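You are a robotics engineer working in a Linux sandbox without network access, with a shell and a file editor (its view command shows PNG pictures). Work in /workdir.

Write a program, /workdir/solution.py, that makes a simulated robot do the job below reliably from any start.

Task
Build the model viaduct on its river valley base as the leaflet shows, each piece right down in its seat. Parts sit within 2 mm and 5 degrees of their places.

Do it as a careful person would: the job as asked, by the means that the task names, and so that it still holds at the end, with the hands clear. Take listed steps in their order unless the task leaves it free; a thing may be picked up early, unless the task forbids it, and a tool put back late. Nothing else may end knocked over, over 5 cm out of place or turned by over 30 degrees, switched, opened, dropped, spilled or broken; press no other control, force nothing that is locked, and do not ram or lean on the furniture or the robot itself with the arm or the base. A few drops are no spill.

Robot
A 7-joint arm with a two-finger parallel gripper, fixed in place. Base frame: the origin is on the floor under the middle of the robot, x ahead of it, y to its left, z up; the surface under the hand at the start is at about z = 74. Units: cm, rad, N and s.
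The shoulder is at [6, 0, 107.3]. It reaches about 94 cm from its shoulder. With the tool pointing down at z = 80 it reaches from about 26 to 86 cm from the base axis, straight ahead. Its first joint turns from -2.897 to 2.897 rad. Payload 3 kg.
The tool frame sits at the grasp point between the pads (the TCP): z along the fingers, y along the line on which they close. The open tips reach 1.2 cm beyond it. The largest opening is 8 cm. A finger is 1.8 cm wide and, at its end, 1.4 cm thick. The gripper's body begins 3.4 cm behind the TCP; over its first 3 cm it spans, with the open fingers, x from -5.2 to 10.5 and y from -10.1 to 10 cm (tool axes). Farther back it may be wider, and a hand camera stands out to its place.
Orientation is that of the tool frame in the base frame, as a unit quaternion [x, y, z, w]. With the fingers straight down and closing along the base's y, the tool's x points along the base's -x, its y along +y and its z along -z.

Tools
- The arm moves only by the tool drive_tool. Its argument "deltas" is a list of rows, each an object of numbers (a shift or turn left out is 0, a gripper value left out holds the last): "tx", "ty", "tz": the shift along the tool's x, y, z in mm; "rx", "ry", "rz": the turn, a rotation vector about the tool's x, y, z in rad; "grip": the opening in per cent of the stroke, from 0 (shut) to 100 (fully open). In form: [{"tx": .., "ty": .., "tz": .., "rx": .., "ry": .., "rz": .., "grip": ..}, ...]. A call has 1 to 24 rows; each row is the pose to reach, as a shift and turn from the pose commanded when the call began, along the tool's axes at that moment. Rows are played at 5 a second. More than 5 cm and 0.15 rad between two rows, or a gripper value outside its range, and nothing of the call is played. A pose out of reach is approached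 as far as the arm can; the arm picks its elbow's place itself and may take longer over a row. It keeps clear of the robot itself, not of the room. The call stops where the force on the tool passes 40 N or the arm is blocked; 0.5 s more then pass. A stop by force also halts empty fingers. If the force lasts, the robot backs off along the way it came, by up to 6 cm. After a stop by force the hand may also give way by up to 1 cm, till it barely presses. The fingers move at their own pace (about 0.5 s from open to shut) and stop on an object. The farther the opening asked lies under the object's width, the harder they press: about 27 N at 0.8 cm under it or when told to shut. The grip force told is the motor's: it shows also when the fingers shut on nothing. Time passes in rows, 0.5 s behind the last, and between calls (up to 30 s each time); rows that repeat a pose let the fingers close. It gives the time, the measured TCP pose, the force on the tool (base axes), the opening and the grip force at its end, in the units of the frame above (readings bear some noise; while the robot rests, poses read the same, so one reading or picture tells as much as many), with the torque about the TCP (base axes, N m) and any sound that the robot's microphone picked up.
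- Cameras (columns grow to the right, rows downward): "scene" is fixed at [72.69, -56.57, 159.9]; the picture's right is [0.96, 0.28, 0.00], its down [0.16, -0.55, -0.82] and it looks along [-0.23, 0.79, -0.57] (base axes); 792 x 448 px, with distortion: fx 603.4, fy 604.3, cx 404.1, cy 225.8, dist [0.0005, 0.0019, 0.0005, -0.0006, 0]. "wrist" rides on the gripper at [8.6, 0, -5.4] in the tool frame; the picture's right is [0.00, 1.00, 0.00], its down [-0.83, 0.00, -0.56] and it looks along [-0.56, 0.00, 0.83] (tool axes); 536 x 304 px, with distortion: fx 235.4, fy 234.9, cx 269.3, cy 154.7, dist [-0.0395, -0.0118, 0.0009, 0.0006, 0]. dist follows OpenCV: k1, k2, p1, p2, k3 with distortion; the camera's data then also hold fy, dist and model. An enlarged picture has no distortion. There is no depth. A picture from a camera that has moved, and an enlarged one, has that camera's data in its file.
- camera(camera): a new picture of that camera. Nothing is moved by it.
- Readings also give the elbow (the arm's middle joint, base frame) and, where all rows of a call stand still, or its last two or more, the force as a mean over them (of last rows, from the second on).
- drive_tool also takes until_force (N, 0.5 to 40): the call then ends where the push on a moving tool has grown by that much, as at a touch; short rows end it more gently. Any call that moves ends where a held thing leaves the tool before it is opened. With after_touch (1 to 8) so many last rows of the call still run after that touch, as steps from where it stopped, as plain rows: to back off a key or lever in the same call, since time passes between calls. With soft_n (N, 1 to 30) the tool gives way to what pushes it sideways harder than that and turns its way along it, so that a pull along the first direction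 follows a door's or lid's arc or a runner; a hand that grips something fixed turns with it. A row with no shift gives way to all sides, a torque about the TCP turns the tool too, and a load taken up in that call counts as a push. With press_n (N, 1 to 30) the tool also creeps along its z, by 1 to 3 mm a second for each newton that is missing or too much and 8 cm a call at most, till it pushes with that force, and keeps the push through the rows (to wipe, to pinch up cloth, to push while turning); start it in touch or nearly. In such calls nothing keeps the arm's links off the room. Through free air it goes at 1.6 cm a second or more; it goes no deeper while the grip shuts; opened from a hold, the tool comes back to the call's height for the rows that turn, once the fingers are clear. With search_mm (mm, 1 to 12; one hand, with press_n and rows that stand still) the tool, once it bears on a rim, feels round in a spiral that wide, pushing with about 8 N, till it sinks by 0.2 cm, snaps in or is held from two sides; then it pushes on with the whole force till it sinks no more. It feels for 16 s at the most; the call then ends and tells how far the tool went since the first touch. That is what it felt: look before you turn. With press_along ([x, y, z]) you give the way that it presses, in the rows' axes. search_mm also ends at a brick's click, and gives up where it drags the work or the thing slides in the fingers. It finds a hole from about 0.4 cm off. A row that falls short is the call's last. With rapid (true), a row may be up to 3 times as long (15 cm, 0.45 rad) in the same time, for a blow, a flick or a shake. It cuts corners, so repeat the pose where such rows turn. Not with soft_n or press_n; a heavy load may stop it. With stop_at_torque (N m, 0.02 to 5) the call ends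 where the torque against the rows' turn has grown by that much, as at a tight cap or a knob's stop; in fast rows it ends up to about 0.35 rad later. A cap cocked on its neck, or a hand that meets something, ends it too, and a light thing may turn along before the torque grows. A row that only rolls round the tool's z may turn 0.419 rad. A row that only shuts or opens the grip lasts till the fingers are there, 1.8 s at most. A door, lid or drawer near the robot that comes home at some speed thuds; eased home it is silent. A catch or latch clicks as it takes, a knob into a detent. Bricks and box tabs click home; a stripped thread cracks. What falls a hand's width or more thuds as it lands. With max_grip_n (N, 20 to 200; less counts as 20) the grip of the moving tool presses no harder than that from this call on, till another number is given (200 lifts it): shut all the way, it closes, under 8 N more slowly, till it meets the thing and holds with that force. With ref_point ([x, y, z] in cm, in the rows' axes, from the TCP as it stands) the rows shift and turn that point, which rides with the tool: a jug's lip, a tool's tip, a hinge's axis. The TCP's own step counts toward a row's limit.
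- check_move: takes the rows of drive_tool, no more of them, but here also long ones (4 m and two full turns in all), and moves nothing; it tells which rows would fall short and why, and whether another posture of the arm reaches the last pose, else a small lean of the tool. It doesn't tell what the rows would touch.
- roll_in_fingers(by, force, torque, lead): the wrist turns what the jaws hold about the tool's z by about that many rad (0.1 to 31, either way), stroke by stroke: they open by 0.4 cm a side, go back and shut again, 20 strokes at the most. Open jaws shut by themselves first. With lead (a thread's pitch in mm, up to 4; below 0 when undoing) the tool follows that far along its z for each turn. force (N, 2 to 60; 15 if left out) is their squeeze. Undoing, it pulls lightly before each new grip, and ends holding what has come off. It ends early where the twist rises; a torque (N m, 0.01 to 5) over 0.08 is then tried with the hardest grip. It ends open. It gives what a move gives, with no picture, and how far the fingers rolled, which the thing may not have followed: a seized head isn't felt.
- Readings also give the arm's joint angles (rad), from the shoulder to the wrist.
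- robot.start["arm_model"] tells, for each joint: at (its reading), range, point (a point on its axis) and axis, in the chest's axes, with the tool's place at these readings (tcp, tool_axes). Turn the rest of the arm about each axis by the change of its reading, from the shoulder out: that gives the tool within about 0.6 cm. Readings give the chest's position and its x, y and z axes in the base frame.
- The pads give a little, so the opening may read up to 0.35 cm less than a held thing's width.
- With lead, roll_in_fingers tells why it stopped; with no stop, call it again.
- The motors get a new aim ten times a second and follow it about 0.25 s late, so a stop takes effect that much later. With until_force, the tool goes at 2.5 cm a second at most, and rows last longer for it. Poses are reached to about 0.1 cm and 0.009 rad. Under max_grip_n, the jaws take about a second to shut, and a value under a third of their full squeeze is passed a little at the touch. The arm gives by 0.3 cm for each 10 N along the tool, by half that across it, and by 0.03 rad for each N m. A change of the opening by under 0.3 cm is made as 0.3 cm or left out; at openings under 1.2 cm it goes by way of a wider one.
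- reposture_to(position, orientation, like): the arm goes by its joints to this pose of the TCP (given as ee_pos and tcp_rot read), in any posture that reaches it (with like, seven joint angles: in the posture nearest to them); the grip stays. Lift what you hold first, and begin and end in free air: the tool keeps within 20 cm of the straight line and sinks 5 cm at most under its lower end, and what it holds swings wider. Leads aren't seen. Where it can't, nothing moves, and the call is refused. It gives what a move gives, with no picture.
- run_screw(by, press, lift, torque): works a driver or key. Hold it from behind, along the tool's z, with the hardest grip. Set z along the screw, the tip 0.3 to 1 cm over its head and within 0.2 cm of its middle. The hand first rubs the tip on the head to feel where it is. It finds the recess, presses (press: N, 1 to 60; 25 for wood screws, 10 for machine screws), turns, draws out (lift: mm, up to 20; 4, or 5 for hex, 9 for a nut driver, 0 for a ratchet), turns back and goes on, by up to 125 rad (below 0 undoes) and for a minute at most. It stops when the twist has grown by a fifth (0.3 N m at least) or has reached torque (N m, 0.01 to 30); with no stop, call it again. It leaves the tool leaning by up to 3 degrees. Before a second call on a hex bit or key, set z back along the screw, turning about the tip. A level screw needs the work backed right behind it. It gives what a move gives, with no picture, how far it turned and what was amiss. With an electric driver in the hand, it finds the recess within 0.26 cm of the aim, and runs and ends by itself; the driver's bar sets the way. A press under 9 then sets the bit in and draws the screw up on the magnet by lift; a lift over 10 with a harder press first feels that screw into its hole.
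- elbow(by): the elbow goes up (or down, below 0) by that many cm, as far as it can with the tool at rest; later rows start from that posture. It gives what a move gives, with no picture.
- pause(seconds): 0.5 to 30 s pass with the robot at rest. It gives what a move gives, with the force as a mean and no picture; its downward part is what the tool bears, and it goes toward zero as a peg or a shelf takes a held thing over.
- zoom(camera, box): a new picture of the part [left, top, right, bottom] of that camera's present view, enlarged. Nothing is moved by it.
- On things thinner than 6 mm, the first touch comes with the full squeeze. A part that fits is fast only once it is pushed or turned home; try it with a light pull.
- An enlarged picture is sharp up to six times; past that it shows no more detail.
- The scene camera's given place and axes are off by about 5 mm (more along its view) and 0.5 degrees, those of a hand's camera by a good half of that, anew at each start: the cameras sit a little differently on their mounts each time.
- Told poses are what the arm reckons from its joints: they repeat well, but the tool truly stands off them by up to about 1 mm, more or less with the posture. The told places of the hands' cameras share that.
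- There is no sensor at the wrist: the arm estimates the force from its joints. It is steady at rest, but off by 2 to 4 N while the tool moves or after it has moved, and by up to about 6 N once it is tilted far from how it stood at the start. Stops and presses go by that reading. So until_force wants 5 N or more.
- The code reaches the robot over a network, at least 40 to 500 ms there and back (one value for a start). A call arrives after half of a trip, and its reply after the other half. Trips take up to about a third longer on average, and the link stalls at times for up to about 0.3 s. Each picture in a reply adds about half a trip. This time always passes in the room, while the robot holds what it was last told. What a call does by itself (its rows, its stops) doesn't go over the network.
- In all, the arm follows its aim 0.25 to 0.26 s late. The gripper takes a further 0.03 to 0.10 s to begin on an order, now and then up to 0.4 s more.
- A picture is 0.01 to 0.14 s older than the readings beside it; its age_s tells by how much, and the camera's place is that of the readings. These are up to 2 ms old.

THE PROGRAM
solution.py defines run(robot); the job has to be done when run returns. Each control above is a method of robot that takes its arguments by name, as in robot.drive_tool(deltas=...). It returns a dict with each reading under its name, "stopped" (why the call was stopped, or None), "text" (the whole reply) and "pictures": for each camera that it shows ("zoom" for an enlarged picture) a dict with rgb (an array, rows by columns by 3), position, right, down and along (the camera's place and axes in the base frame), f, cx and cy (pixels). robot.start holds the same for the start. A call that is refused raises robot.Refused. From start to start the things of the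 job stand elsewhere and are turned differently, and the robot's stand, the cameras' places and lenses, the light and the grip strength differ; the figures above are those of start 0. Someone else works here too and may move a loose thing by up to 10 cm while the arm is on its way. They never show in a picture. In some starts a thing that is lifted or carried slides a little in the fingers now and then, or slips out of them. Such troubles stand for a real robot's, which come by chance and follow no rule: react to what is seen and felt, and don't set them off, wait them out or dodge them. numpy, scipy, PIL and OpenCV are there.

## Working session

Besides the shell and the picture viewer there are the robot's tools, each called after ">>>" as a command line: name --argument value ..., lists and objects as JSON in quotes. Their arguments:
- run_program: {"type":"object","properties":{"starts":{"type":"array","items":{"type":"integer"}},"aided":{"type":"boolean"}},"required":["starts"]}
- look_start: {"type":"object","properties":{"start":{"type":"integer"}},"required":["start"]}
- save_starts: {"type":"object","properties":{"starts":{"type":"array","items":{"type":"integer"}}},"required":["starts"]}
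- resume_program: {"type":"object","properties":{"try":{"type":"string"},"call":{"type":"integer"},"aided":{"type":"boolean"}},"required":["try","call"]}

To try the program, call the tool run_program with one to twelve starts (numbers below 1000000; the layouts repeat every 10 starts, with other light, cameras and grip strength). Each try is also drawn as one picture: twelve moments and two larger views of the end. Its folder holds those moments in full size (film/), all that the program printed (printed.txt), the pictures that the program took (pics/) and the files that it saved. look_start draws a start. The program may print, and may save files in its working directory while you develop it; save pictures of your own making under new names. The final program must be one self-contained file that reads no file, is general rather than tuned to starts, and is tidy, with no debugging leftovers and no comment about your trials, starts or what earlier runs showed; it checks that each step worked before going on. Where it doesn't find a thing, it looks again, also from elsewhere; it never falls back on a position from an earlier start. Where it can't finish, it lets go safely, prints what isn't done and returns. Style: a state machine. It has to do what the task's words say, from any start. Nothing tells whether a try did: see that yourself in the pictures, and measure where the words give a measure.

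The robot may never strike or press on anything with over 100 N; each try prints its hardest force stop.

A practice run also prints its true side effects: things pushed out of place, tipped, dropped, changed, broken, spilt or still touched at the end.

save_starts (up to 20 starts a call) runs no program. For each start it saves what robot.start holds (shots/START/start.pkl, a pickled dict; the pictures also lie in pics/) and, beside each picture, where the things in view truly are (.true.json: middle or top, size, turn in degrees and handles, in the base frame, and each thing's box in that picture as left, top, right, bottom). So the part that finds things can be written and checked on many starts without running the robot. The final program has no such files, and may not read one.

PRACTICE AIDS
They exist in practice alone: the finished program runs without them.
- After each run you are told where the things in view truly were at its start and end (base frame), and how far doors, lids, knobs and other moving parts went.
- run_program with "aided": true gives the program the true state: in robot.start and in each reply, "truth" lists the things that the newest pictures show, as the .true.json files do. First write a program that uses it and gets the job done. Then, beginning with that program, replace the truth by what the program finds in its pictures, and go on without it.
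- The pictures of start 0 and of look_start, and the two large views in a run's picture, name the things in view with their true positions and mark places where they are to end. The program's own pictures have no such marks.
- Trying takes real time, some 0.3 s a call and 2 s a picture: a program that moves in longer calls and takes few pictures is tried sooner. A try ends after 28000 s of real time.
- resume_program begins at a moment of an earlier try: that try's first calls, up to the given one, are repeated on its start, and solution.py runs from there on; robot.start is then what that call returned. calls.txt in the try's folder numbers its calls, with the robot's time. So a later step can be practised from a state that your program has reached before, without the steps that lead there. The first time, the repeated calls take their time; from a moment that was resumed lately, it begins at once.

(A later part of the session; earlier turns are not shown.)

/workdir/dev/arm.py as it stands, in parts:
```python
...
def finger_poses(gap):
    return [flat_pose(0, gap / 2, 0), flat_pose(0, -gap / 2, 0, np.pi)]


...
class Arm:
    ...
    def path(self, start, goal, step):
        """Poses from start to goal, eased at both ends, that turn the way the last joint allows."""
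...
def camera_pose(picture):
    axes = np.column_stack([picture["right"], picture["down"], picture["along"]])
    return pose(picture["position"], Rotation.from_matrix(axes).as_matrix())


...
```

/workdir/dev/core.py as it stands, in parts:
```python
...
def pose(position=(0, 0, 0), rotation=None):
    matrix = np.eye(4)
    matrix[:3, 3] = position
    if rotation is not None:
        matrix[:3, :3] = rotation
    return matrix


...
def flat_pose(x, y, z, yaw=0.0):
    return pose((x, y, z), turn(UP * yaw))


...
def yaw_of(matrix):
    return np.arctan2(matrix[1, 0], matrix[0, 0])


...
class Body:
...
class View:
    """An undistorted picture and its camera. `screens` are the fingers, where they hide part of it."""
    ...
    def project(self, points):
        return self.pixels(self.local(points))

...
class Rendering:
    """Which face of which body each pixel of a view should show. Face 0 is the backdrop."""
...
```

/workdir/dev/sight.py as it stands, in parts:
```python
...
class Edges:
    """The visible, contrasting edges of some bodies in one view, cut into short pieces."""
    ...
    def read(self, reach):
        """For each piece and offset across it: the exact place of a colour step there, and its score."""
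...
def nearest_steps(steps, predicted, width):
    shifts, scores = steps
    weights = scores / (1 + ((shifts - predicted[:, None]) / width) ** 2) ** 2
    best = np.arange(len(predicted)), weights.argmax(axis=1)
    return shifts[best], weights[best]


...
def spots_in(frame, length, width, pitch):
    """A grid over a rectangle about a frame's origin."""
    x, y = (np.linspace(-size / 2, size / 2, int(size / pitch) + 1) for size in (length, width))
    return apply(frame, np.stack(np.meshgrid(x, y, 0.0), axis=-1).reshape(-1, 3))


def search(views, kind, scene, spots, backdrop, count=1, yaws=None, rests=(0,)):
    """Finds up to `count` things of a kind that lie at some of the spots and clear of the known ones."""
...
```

View /workdir/start0/pics/000_scene.png

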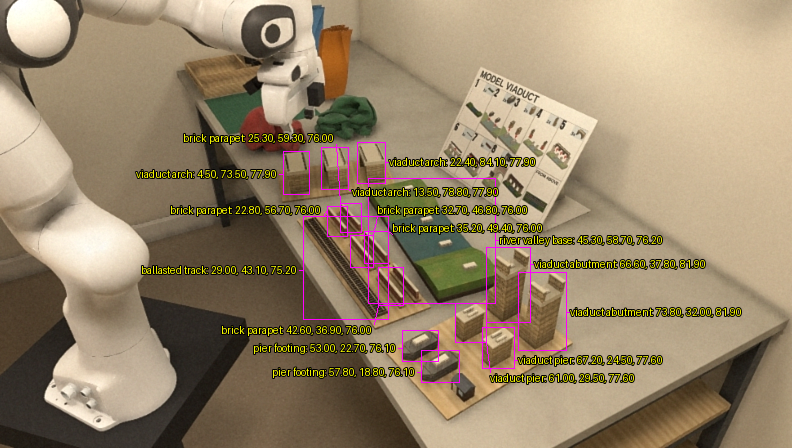

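View /workdir/start0/pics/000_wrist.png

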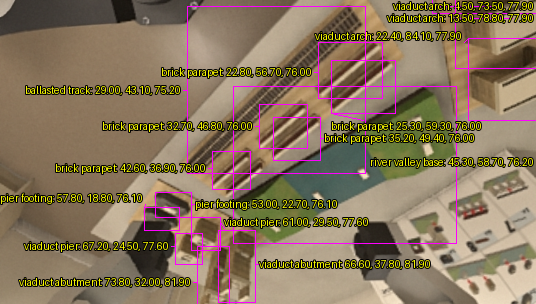

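```bash
cd /workdir; cat mont.py; cat dev/pmodel.py | tail -40; cat solution.py; ls shots/0 shots/0/pics runs/005_start6 runs/005_start6/pics | head -80; cat shots/0/pics/000_scene.true.json | head -c 1500
```

```text
import sys
from PIL import Image
def mont(files,out,cols=2,scale=1):
    ims=[Image.open(f).convert('RGB') for f in files]
    if scale!=1: ims=[i.resize((int(i.width*scale),int(i.height*scale)),Image.LANCZOS) for i in ims]
    w=max(i.width for i in ims);h=max(i.height for i in ims)
    rows=(len(ims)+cols-1)//cols
    W=Image.new('RGB',(w*cols,h*rows))
    for k,i in enumerate(ims): W.paste(i,((k%cols)*w,(k//cols)*h))
    W.save(out)
if __name__=='__main__':
    mont(sys.argv[4:],sys.argv[1],int(sys.argv[2]),float(sys.argv[3]))
        return S
    if name=='arch':
        t=p.r_h-p.r_dt
        S=[(block(0,0,p.r_l,p.r_dw,t,p.r_h),'pale')]
        a=np.linspace(0,np.pi,11); x=p.r_r*np.cos(a); z=p.r_z+p.r_r*np.sin(a)
        for i in range(10): S.append((extrude([(x[i],z[i]),(x[i+1],z[i+1]),(x[i+1],t),(x[i],t)],1,-p.r_w/2,p.r_w/2),'stone'))
        for s in(-1,1): S+=[(block(s*(p.r_r+p.r_l/2)/2,0,p.r_l/2-p.r_r,p.r_w,0,t),'stone'),(block(0,s*p.r_sy,p.r_sl,p.r_sw,p.r_h-.1,p.r_h+.01),'slot')]
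        return S
    if name=='track':
        return [(loft((0,0,p.t_l,p.t_w,0),(0,0,p.t_l,p.t_tw,p.t_h)),'ballast')]+[(block(0,s*p.t_ry,p.t_l,p.t_rw,p.t_top-.2,p.t_top),'rail') for s in(-1,1)]
    if name=='parapet':
        return [(block(0,0,p.w_tl,p.w_t,0,p.w_z),'brick'),(block(0,0,p.w_l,p.w_t,p.w_z,p.w_h-p.w_kh),'brick'),(block(0,0,p.w_l,p.w_kt,p.w_h-p.w_kh,p.w_h),'pale')]
    if name=='hut':
        return [(block(0,0,p.h_l,p.h_w,0,p.h_h),'timber'),(extrude([(-p.h_rw/2,p.h_h),(p.h_rw/2,p.h_h),(0,p.h_top)],0,-p.h_rl/2,p.h_rl/2),'slate'),
                (block(p.h_dx,-p.h_w/2,p.h_dw,.04,0.01,p.h_dh),'door'),(block(p.h_gx,-p.h_w/2,p.h_gw,.04,p.h_g0,p.h_g1),'glass')]
    if name=='holder': return [(block(0,0,p.o_l,p.o_w,0,p.o_h),'wood')]
    if name=='trayA': return [(block(0,0,p.A_l,p.A_w,0,p.tray),'wood')]
    if name=='trayB': return [(block(0,0,p.B_l,p.B_w,0,p.tray),'wood')]
    if name=='trayC': return [(block(0,0,p.C_l,p.C_w,0,p.tray),'wood')]
for k,v in dict(A_l=20,A_w=32,B_l=15,B_w=32,C_l=42,C_w=13,tray=.6,f_tip=1.8,b_ww=14.8,b_gw=14.8,b_gl=43.8,t_sp=.8,t_sw=.38,t_sh=1.05,a_px=0,r_ring=5.1).items(): P.setdefault(k,v)
def overlay(view,bodies,scale=2,edges=None):
    R=Rendering(view,bodies)
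    im=cv2.resize(view.rgb.astype(np.uint8),None,fx=scale,fy=scale,interpolation=cv2.INTER_CUBIC)
    if edges is None:
        key=np.round(R.features*20).sum(1)+np.round(R.normals@[7,13,29])
        k=key[R.labels]; e=np.zeros(k.shape,bool); e[:,1:]|=k[:,1:]!=k[:,:-1]; e[1:]|=k[1:]!=k[:-1]
        y,x=np.nonzero(e); im[(y*scale).astype(int),(x*scale).astype(int)]=(0,255,255)
    else:
        for E in edges:
            if not len(E): continue
            s,w=E.match(np.zeros(len(E)),1.5)
            for p,n,ww,ss in zip(E.pixels,E.normal,w,s):
                t=np.array([-n[1],n[0]])*4; f=lambda q:tuple(np.round(((q+.5)*scale-.5)*16).astype(int).tolist())
                cv2.line(im,f(p-t),f(p+t),(0,255,255) if ww>.25 else (255,0,0),1,cv2.LINE_AA,4)
    return im
def grid(ims,cols,out):
    h=max(i.shape[0] for i in ims);w=max(i.shape[1] for i in ims)
    W=np.zeros((h*((len(ims)+cols-1)//cols),w*cols,3),np.uint8)
    for k,i in enumerate(ims): W[k//cols*h:k//cols*h+i.shape[0],k%cols*w:k%cols*w+i.shape[1]]=i
    cv2.imwrite(out,W[...,::-1])
import numpy as np, time, pickle, os
from scipy.spatial.transform import Rotation as Rot
def toolR(yaw_deg, tilt_deg=0):
    """tool x points along yaw; tilt>0 leans the fingers away from the camera side"""
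    a=np.radians(yaw_deg)
    x=np.array([np.cos(a),np.sin(a),0]); z=np.array([0,0,-1.]); y=np.cross(z,x)
    return np.c_[x,y,z]@Rot.from_rotvec([0,-np.radians(tilt_deg),0]).as_matrix()
class Arm:
    def __init__(s,robot):
        s.r=robot; s.last=robot.start
        s.p=np.array(s.last['ee_pos']); s.R=Rot.from_quat(s.last['tcp_rot']).as_matrix()
    def sync(s):
        s.p=np.array(s.last['ee_pos']); s.R=Rot.from_quat(s.last['tcp_rot']).as_matrix()
    def go(s,p,R=None,grip=None,step=4.,**kw):
        p=np.array(p,float); R=s.R if R is None else R
        while True:
            d=s.R.T@(p-s.p); w=Rot.from_matrix(s.R.T@R).as_rotvec()
            n=max(1,int(np.ceil(max(np.linalg.norm(d)/step,np.linalg.norm(w)/0.13))))
            m=min(n,23); rows=[]
            for i in list(range(1,m+1))+[m]:
                f=i/n; row=dict(zip(('tx','ty','tz','rx','ry','rz'),map(float,[*(d*f*10),*(w*f)])))
                if grip is not None: row['grip']=grip
                rows.append(row)
            s.last=s.r.drive_tool(deltas=rows,**kw)
            s.p=s.p+s.R@d*m/n; s.R=s.R@Rot.from_rotvec(w*m/n).as_matrix()
            if s.last['stopped']: s.sync(); break
            if m==n: break
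        return s.last
def run(robot):
    a=Arm(robot); log=[]
    sc=robot.start['pictures']['scene']
    def zoom(c,size,tag):
        q=(np.array(c)-sc['position'])@np.c_[sc['right'],sc['down'],sc['along']]
        u=q[:2]/q[2]*sc['f']+[sc['cx'],sc['cy']]; h=size/q[2]*sc['f']/2
        box=[max(u[0]-h*1.77,0),max(u[1]-h,0),min(u[0]+h*1.77,792),min(u[1]+h,448)]
        log.append((tag,a.last,robot.zoom(camera='scene',box=[float(b) for b in box])['pictures']['zoom']))
    def wz(tag,box=(0,0,536,304)):
        log.append((tag,a.last,robot.zoom(camera='wrist',box=list(box))['pictures']['zoom']))
    def show(tag,x,y,z,yaw,w,depth,size,tilt=0):
        R=toolR(yaw,tilt)
        a.go([a.p[0],a.p[1],100]); a.go([x,y,100],R,grip=min(100,(w+1.4)/8*100)); a.go([x,y,z+5]); a.go([x,y,z],step=2)
        r=a.go([x,y,z],grip=0); r=a.go([x,y,z],grip=0); print(tag,r['finger_gap'],r['gripper_force'],r['contact_force'],r['ee_pos'],r['stopped'])
        wz(tag+'0')
        r=a.go([x,y,z+3],step=1); print('  ',r['finger_gap'],r['contact_force'],r['ee_pos'])
        wz(tag+'1')
        a.go([x,y,104]); a.go([20,52,104],toolR(180)); 
        R2=toolR(180,-85); r=a.go([10,52,108],R2); print('  ',r['ee_pos'],r['stopped'],r['joint angles'])
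        c=a.p+R2[:,2]*depth
        if tag=='track':
            zoom(c+R2[:,0]*17.9,7,tag); zoom(c-R2[:,0]*17.9,7,tag)
        else: zoom(c,size,tag)
        wz(tag+'2')
        a.go([20,52,104],toolR(180)); a.go([x,y,104],R); a.go([x,y,z+2]); r=a.go([x,y,z],step=.5,until_force=8); print('  ',r['ee_pos'],r['stopped'])
        a.go(a.p,grip=min(100,(w+1.4)/8*100)); a.go([x,y,z+8])
    for yaw,g in ((270,100),(180,30),(90,10)):
        a.go([20,45,100],toolR(yaw),grip=g); zoom([20,45,108],26,'hand'); wz('hand')
    show('footing',49.91,24.8,76.1,222.8,3.2,1.5,9)
    show('pier',58.83,30.32,79.1,222.8,2.8,4.5,7)
    show('abut',66.05,37.25,86.6,132.8,5.8,12,7)
    show('arch',6.68,72.31,80.7,310.3,5.8,6,13)
    show('parapet',32.65,46.76,77.9,315,.6,2,12)
    show('hut',58.47,15.54,76.9,222.8,3.8,2.3,5)
    show('track',28.98,43.1,76.0,315,3.4,1.3,7)
    pickle.dump(log,open('log.pkl','wb'))
runs/005_start6:
calls.txt
film
film.png
log.pkl
pics
printed.txt
solution.py

runs/005_start6/pics:
000_scene.json
000_scene.png
000_wrist.json
000_wrist.png
005_zoom.json
005_zoom.png
006_zoom.json
006_zoom.png
011_zoom.json
011_zoom.png
012_zoom.json
012_zoom.png
016_zoom.json
016_zoom.png
017_zoom.json
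017_zoom.png
022_zoom.json
022_zoom.png
023_zoom.json
023_zoom.png
028_zoom.json
028_zoom.png
029_zoom.json
029_zoom.png
034_zoom.json
034_zoom.png
035_zoom.json
035_zoom.png
040_zoom.json
040_zoom.png
041_zoom.json
041_zoom.png
047_zoom.json
047_zoom.png
048_zoom.json
048_zoom.png
053_zoom.json
053_zoom.png
054_zoom.json
054_zoom.png
059_zoom.json
059_zoom.png
060_zoom.json
060_zoom.png
065_zoom.json
065_zoom.png
066_zoom.json
066_zoom.png
071_zoom.json
071_zoom.png
072_zoom.json
072_zoom.png
077_zoom.json
077_zoom.png
078_zoom.json
078_zoom.png
083_zoom.json
083_zoom.png
084_zoom.json
084_zoom.png
089_zoom.json
089_zoom.png
090_zoom.json
090_zoom.png
095_zoom.json
095_zoom.png
096_zoom.json
096_zoom.png
101_zoom.json
101_zoom.png
{"time_s": 0.0, "things": [{"name": "river valley base", "centre": [45.3, 58.7, 76.2], "size": [44.0, 15.0, 4.4], "yaw": -52.0, "tilt": 0, "foot_top_z": [74.0, 78.4], "box": [368, 178, 495, 303]}, {"name": "pier footing", "centre": [53.0, 22.7, 76.1], "size": [3.2, 8.6, 3.0], "yaw": -39.0, "tilt": 0, "foot_top_z": [74.6, 77.6], "box": [402, 330, 438, 361]}, {"name": "viaduct pier", "centre": [61.0, 29.5, 77.6], "size": [2.8, 5.3, 6.1], "yaw": -39.0, "tilt": 0, "foot_top_z": [74.6, 80.7], "box": [455, 303, 486, 342]}, {"name": "viaduct abutment", "centre": [66.6, 37.8, 81.9], "size": [4.7, 5.8, 14.6], "yaw": -39.0, "tilt": 0, "foot_top_z": [74.6, 89.2], "box": [486, 247, 530, 322]}, {"name": "pier footing", "centre": [57.8, 18.8, 76.1], "size": [3.2, 8.6, 3.0], "yaw": -39.0, "tilt": 0, "foot_top_z": [74.6, 77.6], "box": [421, 350, 459, 382]}, {"name": "viaduct pier", "centre": [67.2, 24.5, 77.6], "size": [2.8, 5.3, 6.1], "yaw": -39.0, "tilt": 0, "foot_top_z": [74.6, 80.7], "box": [482, 327, 514, 368]}, {"name": "viaduct abutment", "centre": [73.8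, 32.0, 81.9], "size": [4.7, 5.8, 14.6], "yaw": -39.0, "tilt": 0, "foot_top_z": [74.6, 89.2], "box": [518, 272, 566, 350]}, {"name": "viaduct arch", "centre": [4.5, 73.5, 77.9], "size": [10.7, 5.8, 6.6], "yaw": -59.0, "tilt": 0, "foot_top_z": [74.6, 81.2], "box": [283, 151, 309, 194]}, {"name": "viaduct arch", "centre": [13.5, 78.8, 77.9], "size": [10.7, 5.8, 6.6], "yaw": -59.0, "tilt": 0, "foot_top_z": [74.6, 81.2], "box": [321, 147, 
```

```bash
cd /workdir; cat > dev/tools.py <<'EOF'
"""dev-only drawing helpers; takes the module namespace of the built program"""
import numpy as np, cv2, pickle, os, time, types
def load(parts=('core','sight','kit','arm')):
    m=types.ModuleType('lib')
    src=''.join(open('/workdir/dev/%s.py'%p).read() for p in parts)
    open('/tmp/lib_built.py','w').write(src)
    exec(compile(src,'/tmp/lib_built.py','exec'),m.__dict__)
    return m
def overlay(L,view,bodies,scale=2,group=None,text=None):
    R=L.Rendering(view,bodies)
    im=cv2.resize(view.rgb.astype(np.uint8),None,fx=scale,fy=scale,interpolation=cv2.INTER_CUBIC)
    group=[b for b in (group if group is not None else bodies) if b in R.first]
    if group:
        E=L.Edges(R,group)
        if len(E.points):
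            s,w=L.nearest_steps(E.read(4),np.zeros(len(E.points)),1.6)
            for p,n,ww in zip(view.project(E.points),E.normal,w):
                t=np.array([-n[1],n[0]])*3.5; f=lambda q:tuple(np.round(((q+.5)*scale-.5)*16).astype(int).tolist())
                cv2.line(im,f(p-t),f(p+t),(0,255,255) if ww>.3 else (255,0,0),1,cv2.LINE_AA,4)
    if text: cv2.putText(im,text,(4,14),cv2.FONT_HERSHEY_SIMPLEX,.45,(0,0,0),3,cv2.LINE_AA); cv2.putText(im,text,(4,14),cv2.FONT_HERSHEY_SIMPLEX,.45,(255,255,0),1,cv2.LINE_AA)
    return im
def grid(ims,cols,out):
    h=max(i.shape[0] for i in ims);w=max(i.shape[1] for i in ims)
    W=np.zeros((h*((len(ims)+cols-1)//cols),w*cols,3),np.uint8)
    for k,i in enumerate(ims): W[k//cols*h:k//cols*h+i.shape[0],k%cols*w:k%cols*w+i.shape[1]]=i
    cv2.imwrite(out,W[...,::-1])
def toview(L,p,corr=np.eye(4)):
    rgb=p['rgb']
    if p.get('dist') is not None and np.any(p['dist']):
        K=np.array([[p['f'],0,p['cx']-.5],[0,p.get('fy',p['f']),p['cy']-.5],[0,0,1]]); K2=K.copy(); K2[1,1]=p['f']
        rgb=cv2.undistort(rgb,K,np.array(p['dist'],float),None,K2)
    return L.View(rgb,p['f'],(p['cx']-.5,p['cy']-.5),L.camera_pose(p)@corr)
EOF
cat > /tmp/t1.py <<'EOF'
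import sys,time,pickle; sys.path.insert(0,'/workdir/dev')
from tools import *
t=time.time(); L=load(); print('load',time.time()-t)
log=pickle.load(open('/workdir/runs/005_start6/log.pkl','rb'))
print(len(log))
for i,(r,p) in enumerate(log):
    T=L.pose(r['ee_pos'],L.Rotation.from_quat(r['tcp_rot']).as_matrix())
    print(i,np.round(r['ee_pos'],1),round(np.degrees(L.yaw_of(T))),round(np.degrees(np.arccos(-T[2,2]))),round(p['f']),p['rgb'].shape,p.get('dist'))
s=pickle.load(open('/workdir/shots/0/start.pkl','rb')); print(s.keys()); print({k:v for k,v in s['pictures']['wrist'].items() if k!='rgb'}); print(s['arm_model'])
EOF
python3 /tmp/t1.py
```

```text
load 0.584965705871582
56
0 [29.4 66.2 91.4] -131 0 192 (306, 536, 3) None
1 [29.4 66.2 91.4] -131 0 461 (306, 536, 3) None
2 [37.6 59.  91.5] -131 0 192 (306, 536, 3) None
3 [37.6 59.  91.5] -131 0 461 (306, 536, 3) None
4 [45.2 52.4 91.5] -131 0 192 (306, 536, 3) None
5 [45.2 52.4 91.5] -131 0 461 (306, 536, 3) None
6 [53.5 45.2 91.5] -131 0 192 (306, 536, 3) None
7 [53.5 45.2 91.5] -131 0 461 (306, 536, 3) None
8 [34.9 65.6 91.5] -60 0 192 (306, 536, 3) None
9 [34.9 65.6 91.5] -60 0 461 (306, 536, 3) None
10 [48.  53.5 93.1] 160 0 192 (306, 536, 3) None
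11 [48.  53.5 93.1] 160 0 461 (306, 536, 3) None
12 [40.  63.3 93.2] 139 0 192 (306, 536, 3) None
13 [40.  63.3 93.2] 139 0 461 (306, 536, 3) None
14 [49.2 55.4 93.1] -41 0 192 (306, 536, 3) None
15 [49.2 55.4 93.1] -41 0 461 (306, 536, 3) None
16 [33.  46.1 94.8] -131 20 192 (306, 536, 3) None
17 [33.  46.1 94.8] -131 20 461 (306, 536, 3) None
18 [50.  20.7 87.2] -137 0 461 (306, 536, 3) None
19 [50.  20.7 87.2] -137 0 700 (306, 536, 3) None
20 [56.  12.1 88. ] -90 10 461 (306, 536, 3) None
21 [56.  12.1 88. ] -90 10 937 (306, 536, 3) None
22 [61.6 13.8 88.8] -30 0 461 (306, 536, 3) None
23 [61.6 13.8 88.8] -30 0 937 (306, 536, 3) None
24 [50.6  8.5 87. ] -137 25 461 (306, 536, 3) None
25 [50.6  8.5 87. ] -137 25 1173 (306, 536, 3) None
26 [43.7 24.1 88.7] 170 15 461 (306, 536, 3) None
27 [43.7 24.1 88.7] 170 15 700 (306, 536, 3) None
28 [55.2 29.1 91.8] -160 0 461 (306, 536, 3) None
29 [55.2 29.1 91.8] -160 0 818 (306, 536, 3) None
30 [63.  17.2 92.4] -100 10 461 (306, 536, 3) None
31 [63.  17.2 92.4] -100 10 818 (306, 536, 3) None
32 [58.4 43.8 98.6] 140 10 259 (306, 536, 3) None
33 [58.4 43.8 98.6] 140 10 461 (306, 536, 3) None
34 [ 64.5  36.8 100.3] -137 10 259 (306, 536, 3) None
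35 [ 64.5  36.8 100.3] -137 10 700 (306, 536, 3) None
36 [50.9 32.4 97.1] -160 25 259 (306, 536, 3) None
37 [50.9 32.4 97.1] -160 25 461 (306, 536, 3) None
38 [ 73.3  23.2 100.3] -80 5 259 (306, 536, 3) None
39 [ 73.3  23.2 100.3] -80 5 461 (306, 536, 3) None
40 [29.5 43.6 86.6] -135 10 192 (306, 536, 3) None
41 [29.5 43.6 86.6] -135 10 700 (306, 536, 3) None
42 [18.3 56.7 86.5] 180 10 461 (306, 536, 3) None
43 [18.3 56.7 86.5] 180 10 818 (306, 536, 3) None
44 [14.9 54.2 86.6] -100 0 461 (306, 536, 3) None
45 [14.9 54.2 86.6] -100 0 1173 (306, 536, 3) None
46 [40.  29.8 86.7] 170 0 461 (306, 536, 3) None
47 [40.  29.8 86.7] 170 0 1173 (306, 536, 3) None
48 [-1.8 65.2 92.1] -140 20 338 (306, 536, 3) None
49 [-1.8 65.2 92.1] -140 20 581 (306, 536, 3) None
50 [ 8.  65.  92.4] -80 10 338 (306, 536, 3) None
51 [ 8.  65.  92.4] -80 10 581 (306, 536, 3) None
52 [ 6.9 72.5 92.5] -140 15 338 (306, 536, 3) None
53 [ 6.9 72.5 92.5] -140 15 581 (306, 536, 3) None
54 [17.1 74.7 94.5] -60 0 338 (306, 536, 3) None
55 [17.1 74.7 94.5] -60 0 581 (306, 536, 3) None
dict_keys(['stopped', 'text', 'clock', 'ee_pos', 'tcp_rot', 'contact_force', 'wrist_torque', 'finger_gap', 'gripper_force', 'joint angles', 'elbow', 'chest position', 'chest axes', 'pictures', 'arm_model'])
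{'position': array([ 13.28,  44.33, 113.59]), 'right': array([ 7.e-04,  1.e+00, -6.e-04]), 'down': array([ 8.270e-01, -3.000e-04,  5.623e-01]), 'along': array([ 5.623e-01, -8.000e-04, -8.270e-01]), 'f': 235.4, 'cx': 269.3, 'cy': 154.7, 'fy': 234.9, 'dist': array([-0.0395, -0.0118,  0.0009,  0.0006,  0.    ]), 'model': 'radial', 'age_s': 0.025}
{'at': [1.21615, -0.23667, 0.00995, 2.30488, 0.00227, 1.07338, 1.22417], 'range': [[-2.86234, 2.86234], [-1.72788, 1.72788], [-2.86234, 2.86234], [0.10472, 3.03687], [-2.86234, 2.86234], [-0.57596, 3.12414], [-3.64774, 2.07694]], 'point': [[6.0, 0.0, 0.0], [6.0, 0.0, 0.0], [3.43, -6.95, 30.72], [6.14, 0.6, 32.65], [18.9, 36.06, 21.58], [18.9, 36.06, 21.58], [21.89, 44.33, 10.88]], 'axis': [[0.0, 0.0, 1.0], [-0.9378, 0.3472, 0.0], [-0.0814, -0.2198, 0.9721], [-0.9411, 0.3381, -0.0023], [0.2982, 0.8266, -0.4773], [-0.9407, 0.3392, -0.0003], [0.0002, -0.0002, -1.0]], 'slides': [False, False, False, False, False, False, False], 'tcp': [21.89, 44.33, 0.88], 'tool_axes': [[-1.0, -0.0006, -0.0002], [-0.0006, 1.0, -0.0002], [0.0002, -0.0002, -1.0]]}
```

```bash
cd /workdir; cat > /tmp/t2.py <<'EOF'
import sys,time,pickle,json; sys.path.insert(0,'/workdir/dev')
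from tools import *
L=load()
ims=[]
for n in range(10):
    s=pickle.load(open(f'/workdir/shots/{n}/start.pkl','rb'))
    tr=json.load(open(f'/workdir/shots/{n}/pics/000_scene.true.json'))['things'][0]
    vs=[toview(L,s['pictures'][c]) for c in('scene','wrist')]
    T=L.pose(s['ee_pos'],L.Rotation.from_quat(s['tcp_rot']).as_matrix())
    vs[1].screens=[L.Body(L.FINGER,T@p) for p in L.finger_poses(8)]
    spots=L.spots_in(L.flat_pose(T[0,3],T[1,3],74),110,110,1.5)
    r=np.linalg.norm(spots[:,:2]-[6,0],axis=1); spots=spots[(r>30)&(r<85)]
    out=[]
    for name,v in (('scene',vs[:1]),('wrist',vs[1:]),('both',vs)):
        t=time.time()
        f=L.search(v,L.BASE,[],spots,'table')
        out.append((name,[(np.round(b.pose[:2,3]-tr['centre'][:2],1).tolist(),round(np.degrees(L.yaw_of(b.pose))-tr['yaw'],1)) for b in f],round(time.time()-t,1)))
    print(n,np.round(s['ee_pos'],1),len(spots),out)
EOF
python3 /tmp/t2.py
```

```text
0 [ 21.9  44.3 108.2] 3406 [('scene', [([-0.4, -1.0], np.float64(0.7))], 2.3), ('wrist', [([-0.1, -0.5], np.float64(0.1))], 1.9), ('both', [([-0.0, -0.6], np.float64(-0.0))], 3.6)]
1 [ 38.8  34.4 100. ] 3307 [('scene', [([0.7, -0.3], np.float64(-0.1))], 2.0), ('wrist', [([0.0, -0.1], np.float64(-0.9))], 1.4), ('both', [([0.0, -0.1], np.float64(-1.0))], 3.4)]
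2 [ 1.2 42.9 99.1] 3530 [('scene', [([-0.2, -0.4], np.float64(0.2))], 1.5), ('wrist', [([-0.0, -0.0], np.float64(0.2))], 1.5), ('both', [([-0.1, -0.2], np.float64(0.4))], 3.0)]
3 [ 18.9  36.2 105.4] 3648 [('scene', [([0.5, -0.9], np.float64(-0.5))], 1.8), ('wrist', [([-0.1, 0.3], np.float64(-1.0))], 1.6), ('both', [([0.7, -0.7], np.float64(-0.9))], 3.4)]
4 [28.8 43.  99.4] 3321 [('scene', [([-0.5, 1.0], np.float64(-0.1))], 1.9), ('wrist', [([0.5, 0.3], np.float64(-0.3))], 1.6), ('both', [([0.5, 0.3], np.float64(-0.3))], 3.5)]
5 [ -1.9  49.1 103.1] 3360 [('scene', [([0.7, -1.3], np.float64(0.6))], 2.0), ('wrist', [([0.5, -0.2], np.float64(0.6))], 1.5), ('both', [], 3.6)]
6 [ 54.    7.  103.9] 3395 [('scene', [([0.1, -0.3], np.float64(-0.0))], 1.8), ('wrist', [], 1.3), ('both', [([0.1, -0.2], np.float64(0.1))], 3.3)]
7 [ 37.4  41.7 105. ] 3158 [('scene', [([0.4, -0.5], np.float64(0.2))], 1.7), ('wrist', [([0.4, -0.2], np.float64(0.2))], 1.5), ('both', [([0.4, -0.2], np.float64(0.2))], 3.2)]
8 [ 37.4  30.6 105.1] 3458 [('scene', [([0.2, 0.2], np.float64(0.1))], 2.0), ('wrist', [([-0.3, 0.1], np.float64(0.1))], 1.6), ('both', [([-0.2, 0.1], np.float64(0.1))], 3.7)]
9 [ 40.4   6.5 103.8] 3753 [('scene', [([-0.7, 1.2], np.float64(-0.1))], 2.1), ('wrist', [([19.9, 1.1], np.float64(91.3))], 1.8), ('both', [([-0.7, 1.2], np.float64(-0.4))], 4.3)]
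```

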